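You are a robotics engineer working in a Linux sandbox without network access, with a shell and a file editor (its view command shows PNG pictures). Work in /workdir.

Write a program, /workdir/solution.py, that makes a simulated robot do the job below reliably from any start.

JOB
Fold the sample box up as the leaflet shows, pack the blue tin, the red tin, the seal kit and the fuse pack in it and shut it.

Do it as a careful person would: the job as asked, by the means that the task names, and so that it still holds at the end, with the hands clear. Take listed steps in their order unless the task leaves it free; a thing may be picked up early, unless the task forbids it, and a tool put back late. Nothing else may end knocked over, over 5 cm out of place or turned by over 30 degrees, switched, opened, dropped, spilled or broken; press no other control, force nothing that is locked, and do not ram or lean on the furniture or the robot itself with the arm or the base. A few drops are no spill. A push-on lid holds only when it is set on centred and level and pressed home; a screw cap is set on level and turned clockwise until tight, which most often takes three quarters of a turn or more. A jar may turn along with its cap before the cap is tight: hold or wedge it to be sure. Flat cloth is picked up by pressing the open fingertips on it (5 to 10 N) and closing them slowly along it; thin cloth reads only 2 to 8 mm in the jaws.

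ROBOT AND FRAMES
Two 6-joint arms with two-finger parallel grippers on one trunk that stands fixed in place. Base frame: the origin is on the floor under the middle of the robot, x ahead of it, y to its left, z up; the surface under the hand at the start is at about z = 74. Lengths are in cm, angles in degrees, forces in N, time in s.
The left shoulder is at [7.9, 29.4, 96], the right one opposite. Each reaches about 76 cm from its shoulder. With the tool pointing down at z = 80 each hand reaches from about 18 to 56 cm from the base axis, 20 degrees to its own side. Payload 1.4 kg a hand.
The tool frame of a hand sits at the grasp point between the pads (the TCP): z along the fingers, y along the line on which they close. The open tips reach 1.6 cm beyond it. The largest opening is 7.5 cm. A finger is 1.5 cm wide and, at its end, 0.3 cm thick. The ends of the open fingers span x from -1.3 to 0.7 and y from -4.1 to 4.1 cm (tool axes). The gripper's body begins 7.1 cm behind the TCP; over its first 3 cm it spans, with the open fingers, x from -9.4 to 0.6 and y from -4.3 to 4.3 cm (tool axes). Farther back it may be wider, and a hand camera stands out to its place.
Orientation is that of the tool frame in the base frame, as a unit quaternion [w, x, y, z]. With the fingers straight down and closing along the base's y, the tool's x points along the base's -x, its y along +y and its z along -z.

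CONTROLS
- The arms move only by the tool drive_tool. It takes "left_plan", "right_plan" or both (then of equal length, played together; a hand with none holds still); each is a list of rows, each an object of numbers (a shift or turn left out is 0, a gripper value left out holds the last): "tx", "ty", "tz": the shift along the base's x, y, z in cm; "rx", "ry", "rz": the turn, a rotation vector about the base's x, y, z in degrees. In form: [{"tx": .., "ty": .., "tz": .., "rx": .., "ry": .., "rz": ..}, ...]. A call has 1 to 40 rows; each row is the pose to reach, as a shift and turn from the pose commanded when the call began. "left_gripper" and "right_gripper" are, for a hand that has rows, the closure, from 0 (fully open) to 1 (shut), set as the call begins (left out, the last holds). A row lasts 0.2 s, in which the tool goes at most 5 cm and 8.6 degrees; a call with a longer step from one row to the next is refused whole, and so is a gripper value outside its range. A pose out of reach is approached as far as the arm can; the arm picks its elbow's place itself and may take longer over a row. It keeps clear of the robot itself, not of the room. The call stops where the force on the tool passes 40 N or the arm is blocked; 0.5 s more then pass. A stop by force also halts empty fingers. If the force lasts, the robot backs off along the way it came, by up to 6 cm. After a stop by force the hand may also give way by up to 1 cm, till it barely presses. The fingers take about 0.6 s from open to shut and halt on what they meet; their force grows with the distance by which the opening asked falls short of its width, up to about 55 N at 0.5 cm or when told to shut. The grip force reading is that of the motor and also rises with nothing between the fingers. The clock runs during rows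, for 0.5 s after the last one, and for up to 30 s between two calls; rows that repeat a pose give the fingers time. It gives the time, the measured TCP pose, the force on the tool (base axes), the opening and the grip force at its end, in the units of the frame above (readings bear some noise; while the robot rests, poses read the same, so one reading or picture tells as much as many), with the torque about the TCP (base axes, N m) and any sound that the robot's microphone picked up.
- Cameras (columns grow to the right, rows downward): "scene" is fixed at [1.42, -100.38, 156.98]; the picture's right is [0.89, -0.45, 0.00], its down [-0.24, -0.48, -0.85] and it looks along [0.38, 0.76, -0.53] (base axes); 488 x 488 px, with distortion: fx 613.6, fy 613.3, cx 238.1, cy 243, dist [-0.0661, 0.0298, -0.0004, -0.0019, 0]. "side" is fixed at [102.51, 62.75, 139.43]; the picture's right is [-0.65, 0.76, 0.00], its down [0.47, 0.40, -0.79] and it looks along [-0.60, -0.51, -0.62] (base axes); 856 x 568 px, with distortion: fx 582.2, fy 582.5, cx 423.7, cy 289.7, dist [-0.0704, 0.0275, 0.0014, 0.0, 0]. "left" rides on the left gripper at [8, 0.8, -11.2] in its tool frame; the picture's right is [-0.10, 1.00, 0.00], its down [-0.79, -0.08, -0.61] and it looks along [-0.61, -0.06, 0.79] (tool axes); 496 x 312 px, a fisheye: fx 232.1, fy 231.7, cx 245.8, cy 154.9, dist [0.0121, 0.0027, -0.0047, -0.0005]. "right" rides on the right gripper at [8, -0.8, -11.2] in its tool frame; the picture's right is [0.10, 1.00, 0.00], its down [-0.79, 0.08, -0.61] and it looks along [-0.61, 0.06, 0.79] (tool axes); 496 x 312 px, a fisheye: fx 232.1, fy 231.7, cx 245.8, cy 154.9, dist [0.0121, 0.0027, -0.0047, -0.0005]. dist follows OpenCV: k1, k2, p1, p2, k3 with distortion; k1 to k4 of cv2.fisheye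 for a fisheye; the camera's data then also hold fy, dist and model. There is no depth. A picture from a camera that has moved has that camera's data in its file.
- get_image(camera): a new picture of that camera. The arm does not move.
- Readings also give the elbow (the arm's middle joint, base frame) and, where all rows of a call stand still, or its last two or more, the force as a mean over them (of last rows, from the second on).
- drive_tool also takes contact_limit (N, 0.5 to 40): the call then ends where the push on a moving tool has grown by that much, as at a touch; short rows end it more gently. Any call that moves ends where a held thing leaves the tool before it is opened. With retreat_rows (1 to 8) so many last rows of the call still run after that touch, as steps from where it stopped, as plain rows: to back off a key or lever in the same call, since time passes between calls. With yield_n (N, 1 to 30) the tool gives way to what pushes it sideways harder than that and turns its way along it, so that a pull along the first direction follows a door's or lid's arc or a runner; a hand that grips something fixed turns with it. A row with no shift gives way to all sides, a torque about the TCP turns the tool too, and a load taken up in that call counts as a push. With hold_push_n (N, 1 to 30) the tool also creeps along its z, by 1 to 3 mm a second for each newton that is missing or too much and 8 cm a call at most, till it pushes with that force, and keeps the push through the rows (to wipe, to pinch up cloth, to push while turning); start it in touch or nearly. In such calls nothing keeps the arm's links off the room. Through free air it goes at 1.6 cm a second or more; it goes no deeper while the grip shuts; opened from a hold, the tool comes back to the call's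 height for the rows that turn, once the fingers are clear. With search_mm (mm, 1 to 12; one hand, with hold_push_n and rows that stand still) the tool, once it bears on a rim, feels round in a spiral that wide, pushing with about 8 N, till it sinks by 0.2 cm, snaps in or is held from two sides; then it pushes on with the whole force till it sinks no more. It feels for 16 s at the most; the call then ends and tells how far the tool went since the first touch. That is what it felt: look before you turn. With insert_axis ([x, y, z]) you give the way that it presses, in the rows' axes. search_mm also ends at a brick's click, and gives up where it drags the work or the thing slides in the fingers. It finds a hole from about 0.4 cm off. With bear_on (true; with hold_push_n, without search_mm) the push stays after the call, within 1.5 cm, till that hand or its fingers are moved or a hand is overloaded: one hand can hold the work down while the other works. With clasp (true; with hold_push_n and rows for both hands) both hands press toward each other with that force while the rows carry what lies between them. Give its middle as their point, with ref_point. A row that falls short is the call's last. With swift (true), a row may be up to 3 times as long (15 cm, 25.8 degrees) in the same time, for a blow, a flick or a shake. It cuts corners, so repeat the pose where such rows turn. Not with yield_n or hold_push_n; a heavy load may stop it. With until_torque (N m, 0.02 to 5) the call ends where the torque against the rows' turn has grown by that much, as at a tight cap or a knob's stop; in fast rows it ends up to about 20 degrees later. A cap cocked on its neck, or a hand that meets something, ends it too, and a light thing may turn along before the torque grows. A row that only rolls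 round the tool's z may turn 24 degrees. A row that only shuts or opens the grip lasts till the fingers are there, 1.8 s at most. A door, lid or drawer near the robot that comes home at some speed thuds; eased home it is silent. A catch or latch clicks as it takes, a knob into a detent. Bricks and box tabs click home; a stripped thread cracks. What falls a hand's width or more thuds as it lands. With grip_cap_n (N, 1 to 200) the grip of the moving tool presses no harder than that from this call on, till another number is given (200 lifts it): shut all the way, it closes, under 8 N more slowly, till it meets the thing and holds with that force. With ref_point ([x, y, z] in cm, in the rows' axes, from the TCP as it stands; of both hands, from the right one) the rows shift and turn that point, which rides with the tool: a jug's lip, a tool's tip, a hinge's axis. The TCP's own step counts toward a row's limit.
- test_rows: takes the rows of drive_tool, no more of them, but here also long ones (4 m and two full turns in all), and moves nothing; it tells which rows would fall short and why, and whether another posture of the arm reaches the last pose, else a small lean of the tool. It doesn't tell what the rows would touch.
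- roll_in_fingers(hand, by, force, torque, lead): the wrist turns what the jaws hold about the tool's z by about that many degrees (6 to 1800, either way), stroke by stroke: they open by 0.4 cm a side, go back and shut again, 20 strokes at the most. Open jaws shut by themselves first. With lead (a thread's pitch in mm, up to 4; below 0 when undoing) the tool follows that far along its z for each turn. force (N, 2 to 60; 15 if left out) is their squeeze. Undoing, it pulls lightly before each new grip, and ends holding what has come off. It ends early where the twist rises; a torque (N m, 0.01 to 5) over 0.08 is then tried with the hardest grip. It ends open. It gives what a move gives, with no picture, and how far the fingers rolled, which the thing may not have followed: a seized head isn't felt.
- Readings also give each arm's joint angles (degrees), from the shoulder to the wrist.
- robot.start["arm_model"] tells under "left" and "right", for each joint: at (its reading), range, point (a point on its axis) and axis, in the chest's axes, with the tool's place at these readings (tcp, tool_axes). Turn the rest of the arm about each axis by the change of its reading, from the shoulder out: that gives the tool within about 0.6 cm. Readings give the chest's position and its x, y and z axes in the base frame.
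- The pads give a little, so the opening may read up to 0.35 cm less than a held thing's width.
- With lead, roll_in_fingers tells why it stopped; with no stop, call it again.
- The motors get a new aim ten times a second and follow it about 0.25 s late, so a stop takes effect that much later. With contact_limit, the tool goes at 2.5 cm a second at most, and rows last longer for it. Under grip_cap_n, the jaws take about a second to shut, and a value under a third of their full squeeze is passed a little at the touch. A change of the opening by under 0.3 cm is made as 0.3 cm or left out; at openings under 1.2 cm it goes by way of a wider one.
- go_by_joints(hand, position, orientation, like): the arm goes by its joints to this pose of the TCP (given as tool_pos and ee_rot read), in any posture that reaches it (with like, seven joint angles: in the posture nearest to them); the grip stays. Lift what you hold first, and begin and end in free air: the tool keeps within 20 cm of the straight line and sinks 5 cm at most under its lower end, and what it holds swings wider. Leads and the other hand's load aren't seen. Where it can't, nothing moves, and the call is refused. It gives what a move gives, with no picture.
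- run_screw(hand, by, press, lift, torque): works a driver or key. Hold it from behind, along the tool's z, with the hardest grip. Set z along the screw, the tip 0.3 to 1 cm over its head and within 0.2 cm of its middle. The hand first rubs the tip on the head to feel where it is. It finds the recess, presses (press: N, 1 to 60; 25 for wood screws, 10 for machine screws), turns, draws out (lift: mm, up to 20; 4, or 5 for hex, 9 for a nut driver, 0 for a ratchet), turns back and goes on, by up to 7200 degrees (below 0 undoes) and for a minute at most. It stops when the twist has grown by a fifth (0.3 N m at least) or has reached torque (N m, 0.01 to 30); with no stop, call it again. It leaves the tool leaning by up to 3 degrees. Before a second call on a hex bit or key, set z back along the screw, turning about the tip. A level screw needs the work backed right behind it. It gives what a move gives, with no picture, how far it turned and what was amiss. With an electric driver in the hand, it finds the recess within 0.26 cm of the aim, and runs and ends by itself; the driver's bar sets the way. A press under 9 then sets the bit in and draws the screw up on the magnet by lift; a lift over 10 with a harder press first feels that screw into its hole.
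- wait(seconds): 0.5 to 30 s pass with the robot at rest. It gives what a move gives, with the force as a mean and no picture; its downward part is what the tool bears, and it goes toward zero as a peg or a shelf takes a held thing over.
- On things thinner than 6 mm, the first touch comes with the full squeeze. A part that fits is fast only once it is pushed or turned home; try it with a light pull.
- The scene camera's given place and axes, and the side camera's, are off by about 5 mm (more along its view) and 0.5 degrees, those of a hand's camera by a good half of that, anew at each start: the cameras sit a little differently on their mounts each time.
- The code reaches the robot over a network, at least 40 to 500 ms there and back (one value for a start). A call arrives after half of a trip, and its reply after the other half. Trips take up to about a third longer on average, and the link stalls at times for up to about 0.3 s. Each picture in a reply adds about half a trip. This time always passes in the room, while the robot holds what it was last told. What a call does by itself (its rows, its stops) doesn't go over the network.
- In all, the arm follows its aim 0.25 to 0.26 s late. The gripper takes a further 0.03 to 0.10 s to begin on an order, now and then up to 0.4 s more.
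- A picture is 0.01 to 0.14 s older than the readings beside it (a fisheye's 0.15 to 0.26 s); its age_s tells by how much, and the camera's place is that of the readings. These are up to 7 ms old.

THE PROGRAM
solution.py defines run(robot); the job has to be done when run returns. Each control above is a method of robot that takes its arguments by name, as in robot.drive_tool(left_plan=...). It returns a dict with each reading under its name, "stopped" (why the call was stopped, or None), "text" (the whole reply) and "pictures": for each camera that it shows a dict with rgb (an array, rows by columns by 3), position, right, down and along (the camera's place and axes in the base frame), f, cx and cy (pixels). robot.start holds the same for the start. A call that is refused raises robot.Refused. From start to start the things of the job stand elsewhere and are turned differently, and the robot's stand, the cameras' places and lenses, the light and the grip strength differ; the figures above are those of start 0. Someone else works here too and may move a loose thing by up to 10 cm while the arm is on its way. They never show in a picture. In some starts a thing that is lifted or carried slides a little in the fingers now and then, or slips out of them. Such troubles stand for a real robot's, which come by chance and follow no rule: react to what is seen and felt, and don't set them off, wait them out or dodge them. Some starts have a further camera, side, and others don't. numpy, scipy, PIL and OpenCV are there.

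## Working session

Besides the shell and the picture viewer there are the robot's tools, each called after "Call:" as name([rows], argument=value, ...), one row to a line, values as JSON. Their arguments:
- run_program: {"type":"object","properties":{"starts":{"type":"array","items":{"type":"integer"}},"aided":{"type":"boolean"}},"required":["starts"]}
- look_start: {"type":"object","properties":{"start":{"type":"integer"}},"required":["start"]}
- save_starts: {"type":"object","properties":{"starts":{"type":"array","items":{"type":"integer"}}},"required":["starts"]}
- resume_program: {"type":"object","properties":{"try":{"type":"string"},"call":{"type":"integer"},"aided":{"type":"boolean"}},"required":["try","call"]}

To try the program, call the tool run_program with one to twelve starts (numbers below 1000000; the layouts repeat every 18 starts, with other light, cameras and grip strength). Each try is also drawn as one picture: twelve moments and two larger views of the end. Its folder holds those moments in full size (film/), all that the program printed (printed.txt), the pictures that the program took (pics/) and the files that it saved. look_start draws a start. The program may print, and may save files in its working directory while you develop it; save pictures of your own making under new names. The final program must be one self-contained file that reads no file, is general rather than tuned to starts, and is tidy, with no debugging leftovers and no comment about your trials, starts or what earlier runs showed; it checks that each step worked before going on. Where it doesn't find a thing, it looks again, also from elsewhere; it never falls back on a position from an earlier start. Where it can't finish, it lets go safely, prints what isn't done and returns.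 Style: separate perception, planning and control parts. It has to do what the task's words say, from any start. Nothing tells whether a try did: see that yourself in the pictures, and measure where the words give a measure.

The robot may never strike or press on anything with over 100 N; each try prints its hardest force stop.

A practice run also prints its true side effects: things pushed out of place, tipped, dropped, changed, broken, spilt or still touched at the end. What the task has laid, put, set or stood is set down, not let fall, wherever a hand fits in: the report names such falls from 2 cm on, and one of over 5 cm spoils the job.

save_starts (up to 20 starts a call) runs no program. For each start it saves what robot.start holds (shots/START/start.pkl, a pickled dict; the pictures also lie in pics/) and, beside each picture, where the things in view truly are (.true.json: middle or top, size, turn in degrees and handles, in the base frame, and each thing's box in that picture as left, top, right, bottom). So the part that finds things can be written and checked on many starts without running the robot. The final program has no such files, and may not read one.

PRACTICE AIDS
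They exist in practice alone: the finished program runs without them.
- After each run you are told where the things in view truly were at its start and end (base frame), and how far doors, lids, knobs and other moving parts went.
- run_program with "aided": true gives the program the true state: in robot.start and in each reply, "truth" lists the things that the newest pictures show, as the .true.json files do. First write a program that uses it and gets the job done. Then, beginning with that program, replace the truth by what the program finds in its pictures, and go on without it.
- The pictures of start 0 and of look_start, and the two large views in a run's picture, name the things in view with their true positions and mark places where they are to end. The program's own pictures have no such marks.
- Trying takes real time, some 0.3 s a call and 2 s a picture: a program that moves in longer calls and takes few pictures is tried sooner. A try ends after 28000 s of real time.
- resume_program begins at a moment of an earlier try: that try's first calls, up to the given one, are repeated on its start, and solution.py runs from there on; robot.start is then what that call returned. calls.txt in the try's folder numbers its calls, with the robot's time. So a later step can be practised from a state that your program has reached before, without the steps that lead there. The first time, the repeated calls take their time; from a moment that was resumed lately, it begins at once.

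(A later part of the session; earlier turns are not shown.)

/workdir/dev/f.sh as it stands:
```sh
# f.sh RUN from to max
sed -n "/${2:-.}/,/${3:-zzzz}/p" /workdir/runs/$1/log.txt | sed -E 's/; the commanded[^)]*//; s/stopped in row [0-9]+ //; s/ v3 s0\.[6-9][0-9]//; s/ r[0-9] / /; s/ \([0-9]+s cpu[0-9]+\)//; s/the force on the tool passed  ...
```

```bash
cd /workdir; cat src/5_steps.py
```

```text
# =============================================================================
# The job
# =============================================================================
# --- getting to know the place -----------------------------------------------

# Poses for looking at the blank: shift from its base in x and to the arm's side, height, yaw, roll and pitch.
LOOKOUTS = ((-1, 6, 90, -10, 0, 0), (0, 4, 88, -80, -15, 0), (2, 5, 86, 10, -20, 0), (4, 2, 90, -30, 0, -15),
            (0, -2, 87, 15, 12, 5))


def locate_blank(place):
    for arm in place.arms:
        place.park(arm)
    views = [place.view(name, (0.6, 0.5)) for name in place.fixed] + [place.view(arm, (1, 3)) for arm in place.arms]
    fit = find_blank(views)
    if fit.support < 0.4:
        raise Trouble('the flat box is not found')
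    place.box = fit.box


def sight_blank(place, arm):
    """An arm's views of the flat blank from several poses."""
    box, sightings = place.box, []
    for x, y, z, yaw, roll, pitch in LOOKOUTS:
        axes = turn(vec(roll * arm.side, pitch, 0)) @ turn(Z * yaw * arm.side) @ DOWN
        wanted = Way(vec(min(box['x'], 42) + x, box['y'] + 6 * box.mirror + y * arm.side, z), axes)
        ways = [wanted.toward(Way(vec(38, 18 * arm.side, 87), axes), share) for share in np.linspace(0, 1, 12)]
        place.travel(arm, next((way for way in ways if arm.reaches(way, margin=6)), ways[-1]), OPEN)
        view = View(place.rig.picture(arm.hand), (1, 3))
        fit = fit_camera(box, view)
        if fit.support > 0.6:
            sightings.append(Sighting(arm.read(), view.position, fit, fit_mount(view, *arm.read()[:2])))
    place.park(arm)
    if len(sightings) < 3:
        raise Trouble(f'the {arm.hand} hand does not see the flat box well')
    return sightings


def calibrate(place):
    """Find the blank, and learn from it how far the arms and the cameras are off."""
    locate_blank(place)
    sightings = [sight_blank(place, arm) for arm in place.arms]
    errors, place.box, misfit = fit_arms([arm.chain for arm in place.arms], sightings, place.box)
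    if misfit > 2.5:
        raise Trouble('the views of the flat box do not agree')
    for arm, (offsets, mount) in zip(place.arms, errors):
        arm.chain.offsets, arm.mount = offsets, mount
        arm.way = arm.chain.actual(arm.command)
    views = [View(place.rig.picture(name), (0.6, 0.5)) for name in place.fixed]
    place.fixed = dict(zip(place.fixed, refine_box(place.box, views, {}).moves))


def sweep_views(place):
    """Views of the whole table."""
    views = []
    for arm in place.arms:
        place.travel(arm, Way(vec(42, 36 * arm.side, 93), tool_axes(lean(22, X), -X)), OPEN)
        views.append(place.view(arm))
        place.park(arm)
        views.append(place.view(arm))
    return views + [place.view(name) for name in place.fixed]


def take_stock(place):
    views = sweep_views(place)
    found = {name: find_thing(name, views, place.box) for name in THINGS}
    place.things = {name: thing for name, thing in found.items() if thing}
    place.top, place.edge = find_table(views, place.box, place.things.values())
    place.furniture = np.vstack([place.furniture[:1], find_furniture(place.top)])


# --- moving the things -------------------------------------------------------

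def look_into_tray(place, name):
    """Find a thing in the tray from above, or give None."""
    arm = place.back
    place.park(place.front)
    place.approach(arm, lambda box: aim(box, vec(0, 1, 12), -Z, V), OPEN)
    thing = find_packed(name, place.view(arm), place.box)
    place.park(arm)
    return thing


def find_again(place, name):
    """Look for a thing in the tray, if that is made, and all over the table."""
    place.things.pop(name, None)
    thing = place.box['front'] > 80 and look_into_tray(place, name) or find_thing(name, sweep_views(place), place.box)
    if thing is None:
        raise Trouble(f'the {name} is not found')
    place.things[name] = thing


def look_closely(place, arm, name):
    """Find a thing from a hand that hovers over where it was; tells whether it is still there."""
    before, view = place.things[name], place.view(arm)
    thing = find_packed(name, view, place.box) if before.in_tray else find_thing(name, [view], place.box, near=before)
    if thing is None:
        find_again(place, name)
        return False
    place.things[name] = thing = thing.but(yaw=before['yaw'] + wrap(2 * (thing['yaw'] - before['yaw'])) / 2)
    return norm(thing.foot - before.foot) < 2 and (thing.kind.round or abs(thing['yaw'] - before['yaw']) < 15)


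def choose_grip(place, name, upright=False):
    thing, best = place.things[name], None
    rooms = {arm: place.room(arm, without=name) for arm in place.arms}
    for cost, grip in grips(thing, sorted(place.arms, key=lambda arm: -arm.side * thing['y'])[:1]):
        if (upright and cost) or (best and cost > best[0]):
            break
        spare = usable(grip.arm, holding_way(thing.foot, grip.heading, grip.slant), rooms[grip.arm], grip.gap)
        if spare > 0.5 and (best is None or cost + 3 * max(0, 4 - spare) < best[0]):
            best = cost + 3 * max(0, 4 - spare), grip


def pick(place, name, upright=False):
    """Take a thing up. Gives the grip, or None if no grip of the kind asked for reaches it."""
    for _ in range(5):
        if name not in place.things:
            find_again(place, name)
        grip, before = choose_grip(place, name, upright), place.things[name]
        if grip is None:
            return None
        arm = grip.arm
        place.travel(arm, holding_way(before.foot, grip.heading, grip.slant).backed(6), OPEN, 14)
        if not look_closely(place, arm, name):
            continue
        thing = place.things[name]
        grip = grip._replace(heading=grip.heading + (0 if thing.kind.round else thing['yaw'] - before['yaw']))
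        way = holding_way(thing.foot, grip.heading, grip.slant)
        arm.move(way.backed(3), way, gap=grip.gap, step=1.5)
        arm.grip(0, rows=6, cap=14)
        if abs(arm.gap - grip.width) < 0.7:
            arm.holding = grip
            arm.move(way.shifted(Z * 2), way.backed(4).shifted(Z * 2), step=2)
            return grip
        arm.grip(grip.gap)
        arm.move(way.backed(6))
    raise Trouble(f'the {name} cannot be taken')


def set_down(place, arm, foot, heading):
    grip = arm.holding
    way, thing = holding_way(foot, heading, grip.slant), place.things[grip.name]
    arm.move(way.shifted(Z * 1.5), step=2)
    arm.move(way.shifted(-Z * 0.4), step=0.6)
    arm.grip(min(OPEN, arm.gap + 1.2), rows=3)
    arm.holding = None
    place.things[grip.name] = thing.but(x=foot[0], y=foot[1], z=foot[2], yaw=thing['yaw'] + heading - grip.heading)
    arm.move(way.backed(3), way.backed(7), step=2)


def set_aside(place, arm, taken):
    """Set what an arm holds down on a spot that is easy to reach and lies outside the cells that are taken."""
    grip, shoulder, room = arm.holding, arm.chain.joints[0], place.room(arm)
    thing = place.things[grip.name]
    others = [other for other in place.things.values() if other is not thing]
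    for foot in free_spots(thing, others, place.top & (taken == 0), shoulder):
        heading = grip.heading + atan(*(foot - shoulder)[1::-1]) - atan(*(thing.foot - shoulder)[1::-1])
        way = holding_way(foot, heading, grip.slant)
        if usable(arm, way, room, OPEN) > 1.5:
            place.travel(arm, way.shifted(Z * 4))
            return set_down(place, arm, foot, heading)
    raise Trouble(f'there is no room for the {grip.name}')


def put_aside(place, name, taken):
    grip = pick(place, name)
    if grip is None:
        raise Trouble(f'the {name} is out of reach')
    set_aside(place, grip.arm, taken)


def make_room(place):
    """Move the things aside that lie where the box is folded."""
    swept = swept_cells(place.box)
    for name, thing in list(place.things.items()):
        if sample(distance_to(swept), on_grid(thing.corners())).min() < 2:
            put_aside(place, name, swept)
    for arm in place.arms:
        place.park(arm)


def lay_in_tray(place, arm):
    thing = place.things[arm.holding.name]
    others = [place.things[name] for name in place.packed]

    def slot(box):
        for foot, heading in slots(box, thing, others, arm):
            if arm.reaches(holding_way(foot, heading), holding_way(foot, heading).shifted(Z * 7)):
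                return foot, heading
        raise Trouble(f'no place in the box is free for the {arm.holding.name}')

    place.approach(arm, lambda box: holding_way(*slot(box)).shifted(Z * 7))
    arm.move(holding_way(*slot(place.box)).shifted(Z * 7))
    set_down(place, arm, *slot(place.box))


def pack(place, name):
    for _ in range(3):
        grip = pick(place, name, upright=True)
        if grip is None and place.things[name].in_tray:
            break
        if grip is None:
            put_aside(place, name, cells_under(place.box.outlines()))
            continue
        lay_in_tray(place, grip.arm)
        look_closely(place, grip.arm, name)
        place.park(grip.arm)
        if place.things[name].in_tray and lies_well(place.things[name], place.box):
            break
    if not place.things[name].in_tray:
        raise Trouble(f'the {name} does not lie in the box')
    place.packed.append(name)


# --- folding -----------------------------------------------------------------

def slide_blank(place, station):
    """Slide the box to a place, under two hands that press on its base and on its lid."""
    arms = {place.front: (-6, 20), place.back: (22, -20)}
    goal = place.box.placed(*station)

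    def way(box, arm, z, press=0, pull=NONE):
        v, slant = arms[arm]
        tip, push = goal.local(box.world(vec(along[arm], v, z))), pull @ goal.frame()[0] - Z * press
        return aim(goal, tip, lean(slant, V), -U, push=push)

    def both(ways_for, step):
        place.rig.play({arm: arm.rows(ways_for(arm), step) for arm in arms})

    def pulling(arm, path):
        pulls = [6 * unit(way(b, arm, 0).position - way(a, arm, 0).position) for a, b in zip(path, path[1:])]
        return [way(box, arm, CARD, 12, pull) for box, pull in zip(path, pulls[:1] + pulls)]

    for _ in range(5):
        if place.box.distance(goal) < 1.4:
            return
        farthest = -1.5 if place.box['far front ear'] > 30 else 1 if place.box['far side'] > 20 else 7
        along = {arm: np.clip(38 - (place.box.world(V * v)[0] + goal.world(V * v)[0]) / 2, -7, farthest)
                 for arm, (v, _) in arms.items()}
        place.travel(place.back, way(place.box, place.back, 7), 0, 15)
        place.approach(place.front, lambda box: way(box, place.front, 7), 0, 15, helpers=[place.back])
        if norm(place.back.way.tip - way(place.box, place.back, 7).tip) > 3:
            continue
        path = slide_path(place.box, goal)
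        both(lambda arm: [way(path[0], arm, 1.5), way(path[0], arm, CARD, 12)], 2)
        ways = {arm: pulling(arm, path) for arm in arms}
        ends = {arm: arm.pose().tip + ways[arm][-1].tip - ways[arm][0].tip for arm in arms}
        count = int(place.box.distance(goal) / 3) + 2
        place.rig.play({arm: arm.rows([a.toward(b, (i + 1) / count) for a, b in zip([arm.way] + ways[arm], ways[arm])
                                       for i in range(count)]) for arm in arms})
        for _ in range(3):
            lags = {arm: (ends[arm] - arm.pose().tip) * (1, 1, 0) for arm in arms}
            if max(map(norm, lags.values())) > 0.3:
                both(lambda arm: [arm.way.shifted(lags[arm] / max(1, norm(lags[arm]) / 1.5))], 0.5)
        both(lambda arm: [way(goal, arm, CARD, 6), way(goal, arm, 3), way(goal, arm, 7)], 2)
        place.box = goal
        place.look(place.front, place.back)
    if place.box.distance(goal) > 2.5:
        raise Trouble('the box does not slide to its place')


def bite(place, edge, angle, peak=0):
    """Raise a panel further, and if it stands high enough fold it over as far as peak, so that its crease takes a set.

    Tells whether the fingers got as far as that.
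    """
    arm, plan = place.front, Bite(place.box, edge, angle)
    rock = next((rock for rock in range(26 if angle < 8 else 40, 14, -2)
                 if arm.reaches(plan.rocked(rock, 6 - 2 * plan.steep), plan.rocked(rock, 3), margin=3 if edge.outward @ U > 0 else 9)), 16)
    out, over = float(angle > 12), False
    arm.move(plan.way(height=6, out=out), plan.way(height=1.2, out=out), gap=OPEN, step=2.5)
    arm.move(plan.way(height=0.7, out=out), plan.way(height=0.5), plan.way(),
             plan.way(press=plan.PRESS, moment=-0.5 if angle < 8 else -0.2), step=1.5)
    try:
        if not plan.steep:
            arm.grip(plan.span - 1, cap=10)
        for r in np.linspace(0, rock, 5)[1:]:
            gap = max(plan.gap(r, 90 + r), arm.gap - (1.1 if plan.steep else 0.45))
            arm.move(plan.rocked(r, gap + 0.15), gap=gap, cap=13 if plan.steep else 10, spin=5.5)
        over = plan.steep and arm.gap < plan.gap(rock, 90 + rock) + 0.9
        for share in (0.3, 0.55, 0.8, 1) if over else ():
            r = rock - 7 * share
            gap = plan.gap(r, 90 + rock + (peak - 90 - rock) * share)
            arm.move(*2 * [plan.way(r, gap, press=plan.PRESS + 3, moment=-0.2)], gap=min(gap, arm.gap - 0.3), cap=34)
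    except Trouble:
        arm.move(plan.rocked(rock, arm.gap))
    place.rig.wait(3)
    arm.move(plan.way(10, press=3), gap=OPEN)
    arm.move(plan.way(height=2), plan.way(height=8))
    return over


def brace_way(box, v, toward, z=CARD, press=0, slant=25):
    """Shut fingers that hold the box down, with the hand leaning out of the other's way."""
    return aim(box, vec(0, v, z), lean(slant, toward), -toward, push=-Z * press)


def brace(place, arm, v, toward, press, slant=25):
    if arm.bracing:
        return
    before = place.box
    place.approach(arm, lambda box: brace_way(box, v, toward, 8, 0, slant), 0, 15)
    if place.box.distance(before) < 1.3:
        place.box = before
    arm.move(brace_way(place.box, v, toward, 1.2, 0, slant), brace_way(place.box, v, toward, CARD, press, slant), step=2)
    arm.bracing = True


def unbrace(arm):
    arm.bracing = False
    arm.move(arm.pose(), arm.pose().shifted(Z * 8))


def raise_side(place, side):
    name, ears = side + ' side', [f'{side} {end} ear' for end in ENDS]
    station, creases, folds = FOR_FAR_SIDE, doubts(8, name), 0
    if side == 'near':
        overhanging = place.edge + 16.3 > FOR_NEAR_SIDE[0]
        station = (place.edge + 13, *FOR_NEAR_SIDE[1:]) if overhanging else FOR_NEAR_SIDE
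    for count in range(12):
        if place.box.distance(place.box.placed(*station)) > (3 if count else 1.4):
            slide_blank(place, station)
        watch = brace_way(place.box.placed(*station), 22, -V, 13)
        if norm(place.back.way.tip - watch.tip) > 1:
            place.travel(place.back, watch, 0, 15)
        place.approach(place.front, lambda box: Bite(box, EDGES[name], box[name]).way(height=8), OPEN,
< truncated lines 329-461 >
...not lie against the front wall')


def click_home(place):
    """Pinch the doubled wall and bear down and outward, so that the inner wall creeps down till its tabs click home."""
    arm = place.front

    def pinch(z, down=0, out=0):
        return aim(place.box, vec(-1.5, FRONT_RIDGE, z), -Z, -U, push=vec(0, -out, -down), twist=-U * 0.02 * out)

    if place.box['front'] < 80 or place.box['top'] + place.box['inner'] < 155:
        roll_front(place)
    elif arm.gap > 2:
        place.approach(arm, lambda box: front_way(box, z=10), 3)
        brace(place, place.back, 4.5, -V, 20, 33)
        arm.move(pinch(6), pinch(1.9), step=2)
    for cap, down, out in ((20, 27, 15), (26, 30, 15), (16, 28, 17), (34, 31, 15)):
        if place.rig.clicks >= 2:
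            break
        arm.move(arm.pose(), gap=1.8)
        arm.move(pinch(1.9))
        arm.grip(0, rows=6, cap=cap)
        arm.move(pinch(1.3, down, out), step=0.7)
        for _ in range(8):
            if place.rig.clicks < 2:
                place.rig.wait(2.5)
        arm.move(pinch(1.4, 3))
    arm.move(arm.pose(), gap=2.2)
    arm.move(pinch(8))
    unbrace(place.back)
    if place.rig.clicks < 2:
        raise Trouble('the tabs do not click home')
    place.expect({'top': 80, 'inner': 100})


def front_way(box, push=0, z=2.0, pitch=0):
    """The hand that holds the tray by its front wall."""
    return aim(box, vec(-1.5, FRONT_RIDGE, z), lean(pitch, U), -U, push=-Z * push)


def take_tray(place):
    arm = place.front
    if arm.gap < 1.4 and norm(arm.way.tip - front_way(place.box).tip) < 2:
        return
    place.approach(arm, lambda box: front_way(box, z=10), 3)
    arm.move(front_way(place.box, z=6), front_way(place.box), step=2)
    arm.grip(0, rows=3, cap=50)
    if not 0.5 < arm.gap < 1.4:
        raise Trouble('the front wall is not between the fingers')


def shift_tray(place, station):
    take_tray(place)
    goal = place.box.placed(*station)
    place.front.move(front_way(place.box, z=2.2), front_way(goal, z=2.2), front_way(goal), step=1.5, spin=3)
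    place.box = goal
    if place.front.gap < 0.5:
        raise Trouble('the tray has slipped out of the fingers')


def pinch_again(place, pitch):
    """Take a new hold of the front wall, with the fingers leaning along it."""
    place.front.grip(2.2)
    place.front.move(front_way(place.box, pitch=pitch))
    place.front.grip(0, rows=3, cap=50)


def break_back(place):
    """Pin the back wall and swing the tray up about its crease, so that this crease gives and not that of the lid."""
    arm, holder = place.back, place.front

    def pin(z, press=0):
        return astride(place.box, 11.6, z, -55, push=(0, -press), u=0)

    def swing(*angles):
        holder.move(*[front_way(place.box.but(tilt=-angle), pitch=25) for angle in angles], step=2, spin=4)

    place.travel(arm, pin(9), 0, 15)
    place.look(holder, arm)
    arm.move(pin(2), pin(CARD, 20), step=2)
    pinch_again(place, 25)
    swing(15, 30, 40, 47)
    place.rig.wait(2)
    swing(35, 22)
    arm.move(pin(2), pin(13))
    swing(10, 0)
    pinch_again(place, 0)
    place.expect({'back': 16})


def raise_lid(place):
    """Get the fingers under the end of the lid, and swing the lid and the back wall up."""
    arm, holder = place.back, place.front

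    def under(v, z, push=(0, 0)):
        return astride(place.box, v, z, -60, push=push, u=0)

    def pushing(back, lid, along, push):
        return under(*on_lid(back, lid, along, 0.3)[1:], slope(lid)[1][1:] * push)

    place.travel(arm, astride(place.box.placed(*FOR_LID), 28, 15, -45, u=0), 0, 15)
    shift_tray(place, FOR_LID)
    if place.box['back'] < 10:
        break_back(place)
    place.travel(arm, under(41, 8), 0, 15)
    place.look(holder, arm, creases=doubts(10, 'back', 'lid'))
    holder.move(front_way(place.box.but(tilt=10)), spin=3)
    arm.move(under(39, 3.5), under(31, 3.5), step=2)
    holder.move(front_way(place.box, 12), spin=3)
    arm.move(pushing(25, 25, 18.5, 1), pushing(45, 47, 17.5, 1), pushing(58, 64, 16, 1.5), pushing(66, 75, 12, 2),
             pushing(74, 86, 8.5, 3), pushing(86, 102, 7, 4), pushing(95, 118, 7, 4), step=1.5)
    place.rig.wait(4)
    arm.move(pushing(80, 95, 8, 2), pushing(66, 75, 12, 1), pushing(52, 60, 17, 1), pushing(35, 42, 19, 0), pushing(28, 30, 25, 0), step=2.5)
    place.expect({'back': 38, 'lid': 8})
    place.look(arm, holder, creases=doubts(12, 'back', 'lid'))
    if place.box['back'] < 22:
        raise Trouble('the back wall does not stay up')


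def crease_over(place, name, way_for, peak):
    """Pinch a panel of the lid and fold it over; way_for(angle, back, moment) gives the hand's way."""
    arm, angle = place.back, place.box[name]
    arm.move(way_for(angle, 3), way_for(angle), step=2)
    arm.grip(0, rows=4, cap=50)
    if not 0.08 < arm.gap < 0.7:
        raise Trouble(f'the {name} is not between the fingers')
    arm.move(*[way_for(a, 0, 0.2) for a in (*np.linspace(angle, peak, 7)[1:], peak)])
    place.rig.wait(3)
    rest = 0.645 * (peak - 13)
    arm.move(way_for((peak + rest) / 2, 0, 0.1), way_for(rest))
    arm.grip(2.5)
    arm.move(way_for(rest, 4))
    place.expect({name: rest - 2})


def bend_wing(place, side):
    name, out = side + ' wing', U * SIDES[side]
    arm, holder = place.back, place.front
    steepness = 57 if side == 'far' else 71 if place.box[name] < 30 else 64
    tilt = np.clip(steepness - place.box['back'] - place.box['lid'], 8, 32)

    def way(angle, back=0, moment=0):
        box = place.box
        rise = box['back'] - np.clip(0.15 * (angle - 60), 0, 10) * (side == 'near' and moment > 0)
        along, inner = slope(rise + box['lid'])
        across = out * cos(angle) + inner * sin(angle)
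        tip = on_lid(rise, rise + box['lid'], 13.2 + back, -CARD / 2) + out * WING_CREASE + across * 2.7
        clear = np.clip(0.26 * (angle - 90), 0, 18)
        return aim(box, tip, -along * cos(clear) - across * sin(clear), -across, twist=np.cross(out, inner) * moment)

    shift_tray(place, FOR_WINGS)
    place.travel(arm, aim(place.box, vec(2 * SIDES[side], 39, 20), lean(35, -V), V), 6)
    holder.move(front_way(place.box.but(tilt=tilt), 4), spin=4)
    place.expect({'tilt': 0.92 * tilt, 'back': place.box['back'] + 0.07 * tilt})
    place.travel(arm, way(place.box[name], 6), 6)
    place.look(arm, holder, creases=doubts(6, 'back', name))
    crease_over(place, name, way, 160)
    place.travel(arm, aim(place.box.but(tilt=0), vec(2 * SIDES[side], 39, 20), lean(35, -V), V))
    holder.move(front_way(place.box.but(tilt=0)), spin=4)
    place.expect({'tilt': 0})
    place.look(arm, holder, creases=doubts(12, 'back', name))
    if place.box[name] < 65:
        raise Trouble(f'the {name} does not stay bent')


def bend_flap(place):
    arm, holder = place.back, place.front

    def way(angle, back=0, moment=0):
        box = place.box
        rise = box['back'] + (20 - box['back']) * np.clip((angle - 15) / 85, 0, 1) * (moment > 0)
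        across = slope(rise + box['lid'] + angle)[0]
        tip = on_lid(rise, rise + box['lid'], LID, -CARD / 2) + U + across * (1.4 + back)
        return aim(box, tip, -across, -U, twist=U * moment)

    shift_tray(place, FOR_PACKING)
    holder.move(front_way(place.box, 12))
    place.travel(arm, way(place.box['flap'], 7), 6)
    place.look(arm, holder, creases=doubts(6, 'back', 'flap'))
    crease_over(place, 'flap', way, 100)
    arm.move(way(place.box['flap'], 8))
    place.look(arm, holder, creases=doubts(12, 'back', 'flap'))
    if place.box['flap'] < 40:
        raise Trouble('the flap does not stay bent')
    holder.move(front_way(place.box))
    holder.grip(2.5)
    holder.move(front_way(place.box, z=9))
    for arm in place.arms:
        place.park(arm)


def crease_lid(place):
    """Swing the lid nearly shut once, so that its crease takes a set."""
    arm, holder = place.back, place.front

    def stop(box, v, z):
        return astride(box, v, z, 45, u=0)

    def pushing(back, lid, along=15.3, off=0, push=1.2):
        return astride(place.box, *on_lid(back, lid, along, off)[1:], -45, 3.7, slope(lid)[1][1:] * push, u=0)

    place.approach(holder, lambda box: stop(box, -13, 7), 0, 45, creases=doubts(6, 'back', 'lid'))
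    holder.move(stop(place.box, -9.6, 2.5))
    back, lid = place.box['back'], place.box['back'] + place.box['lid']
    place.travel(arm, pushing(back, lid, 24, 0, 0), 7.4)
    arm.move(pushing(back, lid, 21, 3, 0), pushing(back, lid, 15.3, 2.5, 0), step=2)
    arm.move(pushing(45, 48), pushing(60, 68), pushing(78, 90), step=2)
    arm.move(*[pushing(84, lid) for lid in (110, 130, 145, 158)], step=1.2)
    place.rig.wait(3)
    arm.move(pushing(80, 140), pushing(70, 115), pushing(55, 90), pushing(42, 70, 15.3, 2), step=2)
    arm.move(arm.way.shifted(place.box.frame()[0] @ vec(0, 10, 3)))
    place.expect({'back': 37, 'lid': 32})
    place.look(holder, arm, creases=doubts(12, 'back', 'lid'))
    if place.box['lid'] < 15:
        raise Trouble('the lid takes no crease')


def tuck_flap(place):
    """One hand brings the lid down and backs it up; the other takes it astride its front edge and steers the flap in."""
    arm, guide, rest = place.back, place.front, min(place.box['flap'], 70)

    def pushing(back, lid, push=3.5, slant=40, off=0):
        return astride(place.box, *on_lid(back, lid, 6, off)[1:], -slant, -3.7, slope(lid)[1][1:] * push, u=0)

    def backing(push):
        return astride(place.box, HALF_DEPTH + CARD / 2, 3.9, -45, 1.3, (-push, -10), u=0)

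    def force(flap):
        return 15 * np.clip((flap - rest) / (100 - rest), 0, 1)

    def tucking(lid, flap):
        along, inner = slope(lid + flap)
        tip = on_lid(90, lid, LID, -CARD / 2) + along * 3.2 - inner * CARD / 2
        slant = lid - 180 + np.degrees(np.arcsin((3.2 * sin(flap) + CARD / 2) / 4.6))
        return astride(place.box, *tip[1:], slant, -2.3, inner[1:] * force(flap) + (0, -1.5), u=0)

    def pressing(lid, push):
        return astride(place.box, *on_lid(90, lid, 13.8)[1:], 15, 3.7, (0, -push), u=0)

    back, lid = place.box['back'], place.box['back'] + place.box['lid']
    place.travel(guide, astride(place.box, -13, 7, 45, u=0), 0, 45)
    guide.move(astride(place.box, -9.6, 2.5, 45, u=0))
    place.travel(arm, pushing(back, lid, 0, 55, 6), 7.4)
    arm.move(pushing(back, lid, 0, 55, 2))
    arm.move(pushing(back, lid, 0, 55), pushing(60, 110, slant=48), pushing(75, 135), pushing(90, 151), step=1.5)
    guide.move(astride(place.box, -15, 7, 35, u=0), astride(place.box, -15, 16, 20, u=0), tucking(143, rest), gap=4.6)
    guide.move(tucking(157, rest), step=0.8)
    arm.move(backing(4), gap=2.6, step=0.8)
    for lid, flap in ((157, (rest + 88) / 2), (157, 88), (158, 102), (163, 102), (171, 100)):
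        place.rig.play({guide: guide.rows([tucking(lid, flap)], 0.7), arm: arm.rows([backing(3 + force(flap))], 0.7)})
    place.rig.play({guide: guide.rows([tucking(171, 88)._replace(force=-Z * 4)], 0.7), arm: arm.rows([backing(6)], 0.7)})
    guide.move(pressing(173, 6), gap=7.4, step=1)
    guide.move(pressing(181, 15), step=0.6)
    place.rig.wait(8)
    arm.move(backing(0).backed(0.5), backing(0).backed(9), step=2)
    guide.move(pressing(178, 0), pressing(160, 0).shifted(place.box.frame()[0] @ V * -4), step=1)
    guide.move(astride(place.box, -14, 12, 30, u=0))


def shut_lid(place):
    if place.box['back'] + place.box['lid'] < 172:
        tuck_flap(place)
        place.expect({'back': 88, 'lid': 93, 'flap': 86, 'far wing': 88, 'near wing': 88})
        place.look(place.front, place.back, creases=doubts(12, 'back', 'lid'))
    for arm in place.arms:
        place.park(arm)
    if place.box['back'] + place.box['lid'] < 172:
        place.expect({'back': 50, 'lid': 45, 'flap': 57})
        raise Trouble('the lid does not stay shut')


# --- the whole job -----------------------------------------------------------

def release(place, arm):
    """Free a hand gently and draw it back."""
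    if arm.holding and arm.gap < 2:
        place.things.pop(arm.holding.name)
        arm.holding = None
    if arm.holding:
        set_aside(place, arm, cells_under(place.box.outlines()))
    if arm is place.front and place.box and place.box['tilt']:
        place.expect({'tilt': 0})
        arm.move(front_way(place.box), spin=4)
    pose, arm.bracing = arm.pose(), False
    if place.room(arm).clearance(arm.balls()) < 2:
        arm.move(pose, gap=min(OPEN, arm.gap + 2) if arm.gap > 0.08 else None)
        backs = [way for way in (pose.backed(7), pose.shifted(Z * 7), pose.backed(4)) if arm.reaches(way)]
        arm.move(*backs[:1] or [pose], step=2)


def let_go(place):
    """Get both hands out of the way, as far as that can be done."""
    for action in (release, Workplace.park):
        for arm in (place.back, place.front):
            try:
                action(place, arm)
            except Trouble as trouble:
                print(f'the {arm.hand} hand is not clear yet: {trouble}')


Step = namedtuple('Step', 'name action arguments creases', defaults=((), ()))
FRONT, LID_CREASES = ['front', 'top', 'inner'], ['back', 'lid']
STEPS = [Step('find the box', calibrate),
         Step('find the things', take_stock),
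         Step('make room', make_room),
         *[Step(f'raise the {side} side', raise_side, [side], [f'{side} side', f'{side} front ear', f'{side} back ear'])
           for side in ('near', 'far')],
         *[Step(f'fold the {end} ears in', fold_ears, [end], [f'{side} {end} ear' for side in SIDES]) for end in ENDS],
         Step('raise the front wall', raise_front, [], FRONT),
         Step('roll the front wall over', roll_front, [], FRONT),
         Step('lock the tabs', click_home, [], FRONT),
         Step('raise the lid', raise_lid, [], LID_CREASES),
         *[Step(f'bend the {side} wing', bend_wing, [side], ['back', f'{side} wing']) for side in SIDES],
         Step('bend the flap', bend_flap, [], ['back', 'flap']),
         *[Step(f'pack the {name}', pack, [name]) for name in THINGS],
         Step('crease the lid', crease_lid, [], LID_CREASES),
         Step('shut the lid', shut_lid, [], LID_CREASES)]


def attempt(place, step, tries=4):
    """Do a step; after a trouble let go, look what state the box is in and try again. Tells whether it is done."""
    for count in range(tries):
        try:
            if count and place.top is not None:
                place.look(*place.arms, creases=doubts(30, *step.creases))
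            step.action(place, *step.arguments)
            return True
        except (Trouble, place.rig.robot.Refused) as trouble:
            print(f'{step.name}: {trouble}')
            let_go(place)
    return False


def run(robot):
    place = Workplace(robot)
    for index, step in enumerate(STEPS):
        if not attempt(place, step):
            print('Not done:', ', '.join(step.name for step in STEPS[index:]))
            return
    print('The box is folded, packed and shut.')
```

Call:
resume_program(try="119_start4", call=616, aided=true)

```text
start 4: the program ran to its end; ended at 1009 s after 33 calls; force stops 0; side effects: none; picture: runs/121_start4/film.png
truly, at the start (base frame, cm): sample box middle [40.9, 2.1, 74.1], turned 169.0 degrees; blue tin middle [56.0, -26.7, 74.9], turned 159.0 degrees; sample box inside top [40.8, 2.0, 74.3], turned 169.0 degrees; red tin middle [28.3, -38.5, 74.9], turned 125.0 degrees; seal kit middle [50.0, 26.9, 74.9], turned 166.0 degrees; fuse pack middle [29.4, 35.8, 74.9], turned 44.0 degrees; sample box right lid wing middle [25.5, -18.3, 74.1], turned to 0.0 degrees (shut 90.0, open 0.0); sample box lid middle [36.5, -20.2, 74.1], turned to 0.0 degrees (shut 90.0, open 0.0); sample box right front ear middle [31.2, 16.0, 74.1], turned to -0.0 degrees (shut 90.0, open 0.0); sample box right back ear middle [26.8, -6.9, 74.1], turned to 0.0 degrees (shut 90.0, open 0.0); sample box back wall middle [38.6, -9.3, 74.1], turned to -0.0 degrees (shut 90.0, open 0.0); sample box right side middle [29.0, 4.5, 74.1], turned to 0.0 degrees (shut 90.0, open 0.0); sample box lid flap middle [34.4, -30.6, 74.1], turned to 0.0 degrees (shut 90.0, open 0.0); sample box front wall middle [43.1,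 13.6, 74.1], turned to -0.0 degrees (shut 90.0, open 0.0); sample box wall top middle [43.6, 16.3, 74.1], turned to -0.0 degrees (shut 90.0, open 0.0); sample box inner wall middle [44.2, 19.0, 74.1], turned to 0.0 degrees (shut 90.0, open 0.0)
truly, at the end (base frame, cm): sample box middle [39.0, 13.4, 74.1], turned -178.0 degrees; blue tin middle [43.6, 7.6, 75.2], turned -20.0 degrees; sample box inside top [39.0, 13.3, 74.3], turned -178.0 degrees; red tin middle [35.0, 7.4, 75.2], turned -69.0 degrees; seal kit middle [43.5, 16.2, 75.2], turned 91.0 degrees; fuse pack middle [34.8, 16.5, 75.2], turned -88.0 degrees; sample box wall top middle [38.7, 22.3, 79.1], turned to 86.7 degrees (shut 90.0, open 0.0); sample box front wall middle [38.7, 22.6, 76.6], turned to 89.4 degrees (shut 90.0, open 0.0); sample box inner wall middle [38.7, 21.9, 76.7], turned to 92.4 degrees (shut 90.0, open 0.0); sample box right side middle [29.3, 13.1, 76.6], turned to 89.1 degrees (shut 90.0, open 0.0); sample box lid flap middle [39.2, 5.8, 96.6], turned to 15.4 degrees (shut 90.0, open 0.0); sample box right lid wing middle [29.9, 4.6, 86.3], turned to 86.3 degrees (shut 90.0, open 0.0); sample box left side middle [48.7, 13.7, 76.6], turned to 89.1 degrees (shut 90.0, open 0.0); sample box lid middle [39.3, 3.0, 86.3], turned to 52.8 degrees (shut 90.0, open 0.0); sample box left lid wing middle [48.5, 5.2, 86.3], turned to 90.1 degrees (shut 90.0, open 0.0); sample box right back ear middle [32.3, 4.2, 76.6], turned to 86.3 degrees (shut 90.0, open 0.0)
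truly, parts that move: sample box right lid wing turns from 90 (shut) to 0 (open) degrees: 0 at the start, 0 to 87.7 on the way, 86.3 at the end; sample box lid turns from 90 (shut) to 0 (open) degrees: 0 at the start, 0 to 88.5 on the way, 52.8 at the end; sample box right front ear turns from 90 (shut) to 0 (open) degrees: -0 at the start, -0 to -0 on the way, -0 at the end; sample box right back ear turns from 90 (shut) to 0 (open) degrees: 0 at the start, 0 to 90.1 on the way, 86.3 at the end; sample box back wall turns from 90 (shut) to 0 (open) degrees: -0 at the start, -0 to 90.5 on the way, 49.7 at the end; sample box right side turns from 90 (shut) to 0 (open) degrees: 0 at the start, 0 to 89.1 on the way, 89.1 at the end; sample box lid flap turns from 90 (shut) to 0 (open) degrees: 0 at the start, -5.8 to 56.3 on the way, 15.4 at the end; sample box front wall turns from 90 (shut) to 0 (open) degrees: -0 at the start, -0 to 89.5 on the way, 89.4 at the end
FAIL shut the lid
```

```bash
cd /workdir; sh dev/f.sh 121_start4 . zzz 40 170
```

```text
 619 l [0 -9.9 2.8] d[0.3 -0.3 0.3] F[-1 1 -2] g0.00 back 28 lid 31 flap 56
 622 r [0 19.1 5 ] d[0.2 0.2 -0.4] F[-7 -2 3] g7.49 back 40 lid 31 flap 56
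 623 r [-0.2 7.4 5.3] d[-0 0.5 -0.4] F[2 -3 -3] g7.49 back 90 lid 60 flap 56
 624 l [-0.1 -5.9 14.6] d[0.1 -0.4 -0.1] F[6 3 2] g4.56 back 90 lid 61 flap 56
 625 l [-0.1 -7.7 10.4] d[0 -0.3 -0.4] F[-8 -4 0] g4.56 back 90 lid 68 flap 56
 626 r [-0 7.8 4 ] d[0.1 -0.6 -0.8] F[2 1 -6] g5.28 back 87 lid 84 flap 56
 627 l [0.2 -4.9 10 ] d[0.1 1.2 -0.4] F[-1 -1 0] g4.56 back 88 lid 88 flap 45
 628 l [0.2 -0.9 10.2] d[-0.1 3.4 0.3] F[-2 0 0] g4.56 back 90 lid 72 flap 45
 629 l [-0.1 3.3 11.3] d[-0.5 5.7 2 ] r13 F[0 1 0] g4.56 back 88 lid 64 flap 45
 630 l [-0.1 3 10.8] d[-0.6 5.7 2.8] r13 F[0 0 -1] g4.56 back 88 lid 64 flap 45
 631 l [-0.1 2.2 9.6] d[-0.6 5.3 3.6] r13 F[0 -1 -4] g4.56 back 88 lid 73 flap 45
 632 l [0.3 -1.5 7.3] d[-0.1 1.6 1.3] F[-1 -3 -3] g4.51 back 90 lid 86 flap 37
 633 l [0.2 0.3 6.7] d[0.3 1.2 0.8] F[6 0 -7] g7.39 back 90 lid 87 flap 22
 634 l [0.2 0.3 6.4] d[0.3 1.3 2.4] F[1 -6 -26] g7.32 back 90 lid 88 flap 6
 635 l [0.1 0.3 6.4] d[0.3 1.3 2.4] F[1 -4 -24] g7.32 back 90 lid 88 flap -3
 636 r [-1.8 22.1 10.8] d[-0.1 0.2 -0.4] F[0 1 2] g2.52 back 90 lid 88 flap -6
 637 l [0.1 -2.8 8.9] d[-0.1 0.2 -0.1] F[-4 -2 1] g7.42 back 88 lid 82 flap 12
 638 l [0.4 -5.8 11.8] d[0.1 -0.1 -0.2] F[-2 0 1] g7.42 back 86 lid 79 flap 14
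 look 641 e(0.3,0.9,-0) at(39.0,13.4,-178) back 83/86 lid 81/79
FAIL 19 shut the lid n 645 Trouble('the lid does not stay shut') (39.0,13.4,-178) f89 t87 i92 back 50 lid 53 flap 15 fs 89 ffe 90 fbe 90 fw 90 ns 89 nfe 90 nbe 86 nw 86
['shut_lid:2026']
```

View /workdir/runs/121_start4/film.png

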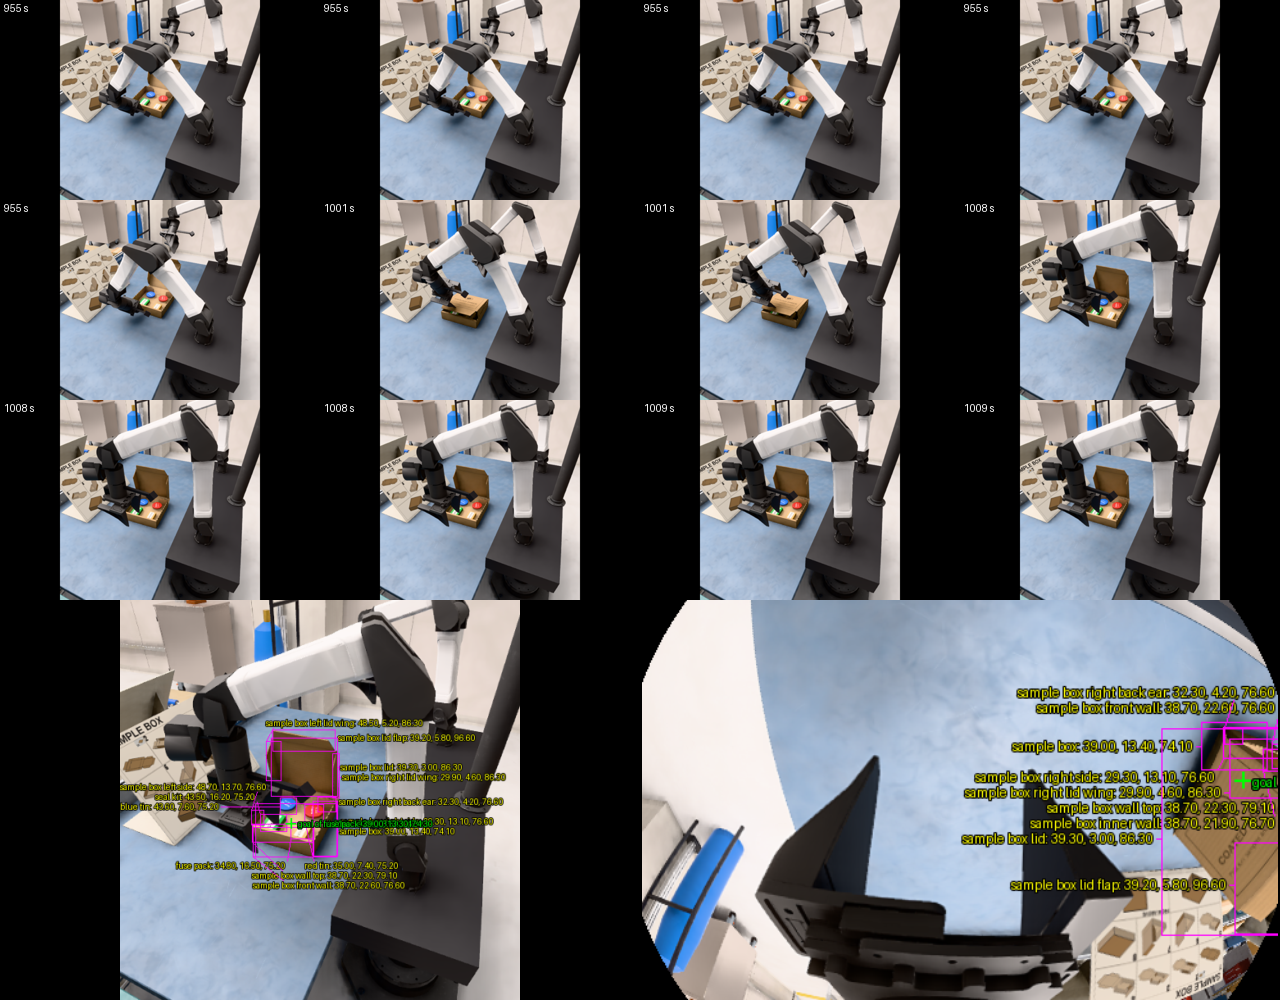

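```bash
cd /workdir; sed -n '/^def shut_lid/,/^# --- the whole/p' runs/119_start4/job_src.py; sed -n '1,110p' src/1_model.py; grep -n "def astride" -A16 src/3_planning.py; grep -n "def on_lid" -A8 src/3_planning.py; grep -n "def slope" -A6 src/3_planning.py; grep -n "def aim" -A10 src/3_planning.py
```

```text
def shut_lid(place):
    """One hand brings the lid down while the other's shut fingers steer the flap in behind the front wall."""
    arm, guide = place.back, place.front

    def astride_lid(back, lid, push=3.5, slant=40, off=0):
        return astride(place.box, *on_lid(back, lid, 6, off)[1:], -slant, -3.7, slope(lid)[1][1:] * push, u=0)

    def horn(v, z, push=(0, 0), slant=-8):
        return astride(place.box, v, z, slant, 0, push, u=0)

    back, lid = place.box['back'], place.box['back'] + place.box['lid']
    place.travel(guide, astride(place.box, -13, 7, 45, u=0), 0, 45)
    guide.move(astride(place.box, -9.6, 2.5, 45, u=0))
    place.travel(arm, astride_lid(back, lid, 0, 55, 6), 7.4)
    arm.move(astride_lid(back, lid, 0, 55, 2))
    arm.move(astride_lid(back, lid, 0, 55), astride_lid(60, 110, slant=48), astride_lid(75, 135), astride_lid(90, 153), step=1.5)
    guide.move(horn(-13.5, 6.3))
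    for v, push, slant in ((-10.5, (2, 0), -8), (-9.4, (4, -1), -8), (-7.3, (8, -1), -2)):
        guide.move(horn(v, 6.3, push, slant), step=0.7)
    for lid, push in ((162, 8), (168, 13), (174, 19)):
        arm.move(astride_lid(90, lid, push), step=0.5)
    guide.move(horn(-10, 7.5))
    arm.move(astride_lid(90, 180, 20), step=0.7)
    guide.move(horn(-6.5, 9, slant=30), horn(-6.5, 5.2, (0, -10), 30), step=1.5)
    place.rig.wait(8)
    arm.move(astride_lid(85, 180, 0, off=4).shifted(place.box.frame()[0] @ V * 2))
    guide.move(horn(-7.5, 9, slant=30), horn(-12, 12, slant=30), step=1)
    arm.move(arm.way.shifted(place.box.frame()[0] @ vec(0, 8, 5)))
    place.expect({'back': 88, 'lid': 93, 'flap': 86, 'far wing': 88, 'near wing': 88})
    place.look(guide, arm, creases=doubts(12, 'back', 'lid'))
    for arm in place.arms:
        place.park(arm)
    if place.box['back'] + place.box['lid'] < 175:
        raise Trouble('the lid does not stay shut')


# --- the whole job -----------------------------------------------------------
"""Fold the sample box as its leaflet shows, pack the four things in it and shut it.

Parts: geometry and models, perception, planning, control, and the steps of the job.
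Lengths are in cm, angles in degrees, forces in N and torques in N m.
"""
import copy
import re
from collections import namedtuple

import cv2
import numpy as np
from scipy.optimize import least_squares
from scipy.sparse.csgraph import dijkstra
from scipy.spatial import cKDTree
from scipy.spatial.transform import Rotation


class Trouble(Exception):
    """A step cannot be finished."""


# =============================================================================
# Geometry
# =============================================================================

TABLE = 74.0
X, Y, Z = np.eye(3)
NONE = np.zeros(3)


def vec(*parts):
    return np.array(parts, float)


def norm(a):
    return np.linalg.norm(a, axis=-1)


def unit(a):
    return np.asarray(a, float) / (norm(a)[..., None] + 1e-12)


def sin(degrees):
    return np.sin(np.radians(degrees))


def cos(degrees):
    return np.cos(np.radians(degrees))


def atan(y, x):
    return np.degrees(np.arctan2(y, x))


def wrap(degrees):
    return (degrees + 180) % 360 - 180


def turn(vector):
    """Rotation matrix of a rotation vector."""
    return cv2.Rodrigues(np.radians(np.asarray(vector, float)))[0]


def turn_of(matrix):
    """Rotation vector of a rotation matrix."""
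    return np.degrees(Rotation.from_matrix(matrix).as_rotvec())


def lean(degrees, toward):
    """The direction that points down, leaning toward a level direction."""
    return unit(toward) * sin(degrees) - Z * cos(degrees)


def along_outline(outline, step):
    """Points along a closed outline, at most step apart, with the outline's direction at each."""
    points, directions = [], []
    for a, b in zip(outline, np.roll(outline, -1, 0)):
        count = int(np.ceil(norm(b - a) / step))
        points += [a + (b - a) * i / count for i in range(count)]
        directions += [unit(b - a)] * count
    return np.array(points), np.array(directions)


# =============================================================================
# Models of the box and of the things that go in it
# =============================================================================
# Box axes: the origin lies on the table under the middle of the base, U points away from
# the robot and V toward the lid. The blank is symmetric, so one whose lid lies to the right
# is the mirror image of one whose lid lies to the left.

U, V = X, Y
CARD = 0.3
HALF_WIDTH, HALF_DEPTH, WALL = 9.65, 9.15, 4.92
EAR_CREASE, WING_CREASE, LID = 8.82, 9.2, 17.29
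FRONT_RIDGE = -8.85
SIDES = {'far': 1, 'near': -1}
ENDS = {'front': -1, 'back': 1}

Panel = namedtuple('Panel', 'parent crease outward outline')


def _panels():
    def panel(parent, crease, outward, outline):
        return Panel(parent, vec(*crease, CARD / 2), outward, np.array([(u, v, CARD / 2) for u, v in outline]))

    def middle(parent, outward, v, half):
        return panel(parent, (0, v), outward, half + [(-u, w) for u, w in half[::-1]])

    panels = {
        'base': middle(None, V, 0, [(9.65, -9.15), (9.65, 9.15)]),
53:def astride(box, v, z, slant=0, finger=0, push=(0, 0), u=-1.5):
54-    """A hand that closes along V, its fingers leaning toward the lid by slant.
55-
56-    (u, v, z) is the place of the fingertip that lies by finger toward the lid from the middle.
57-    """
58-    rock = turn(U * slant)
59-    return aim(box, vec(u, v, z), rock @ -Z, -U, rock @ V * finger, vec(0, *push))
60-
61-
62-def crease_moment(angle, length):
63-    return 0.0006 * length * (8 + 0.38 * angle)
64-
65-
66-# --- the arms ----------------------------------------------------------------
67-
68-Posture = namedtuple('Posture', 'position axes joints spindles')
69-
321:def on_lid(back, lid, along, off=0):
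322-    """A point of the lid's outer face, for these slopes of the back wall and of the lid."""
323-    hinge = vec(0, HALF_DEPTH, CARD / 2) + slope(back)[0] * WALL
324-    return hinge + slope(lid)[0] * along - slope(lid)[1] * (CARD / 2 + off)
325-
326-
327-def slide_path(box, goal):
328-    """Places on the way of a slide, which keeps to the robot's side of the straight line."""
329-    lead = 2 if goal['x'] < box['x'] else 1
310:def slope(angle):
311-    """The directions along a panel that rises toward the lid by an angle, and out of its inner face."""
312-    return vec(0, cos(angle), sin(angle)), vec(0, -sin(angle), cos(angle))
313-
314-
315-def behind_front(angle, radius):
316-    """The place (v, z) and the push of a fingertip that holds the front flap up at an angle."""
45:def aim(box, tip, along, camera, finger=NONE, push=NONE, twist=NONE):
46-    """A way given in box axes. finger leads from between the fingertips to the one that is meant."""
47-    frame = box.frame()[0]
48-    axes, tip, force = tool_axes(frame @ along, frame @ camera), box.world(tip), frame @ push
49-    position = tip - axes @ TIP - frame @ finger
50-    return Way(position, axes, force, np.cross((tip - position) / 100, force) + box.mirror * frame @ twist)
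51-
52-
53-def astride(box, v, z, slant=0, finger=0, push=(0, 0), u=-1.5):
54-    """A hand that closes along V, its fingers leaning toward the lid by slant.
55-
```

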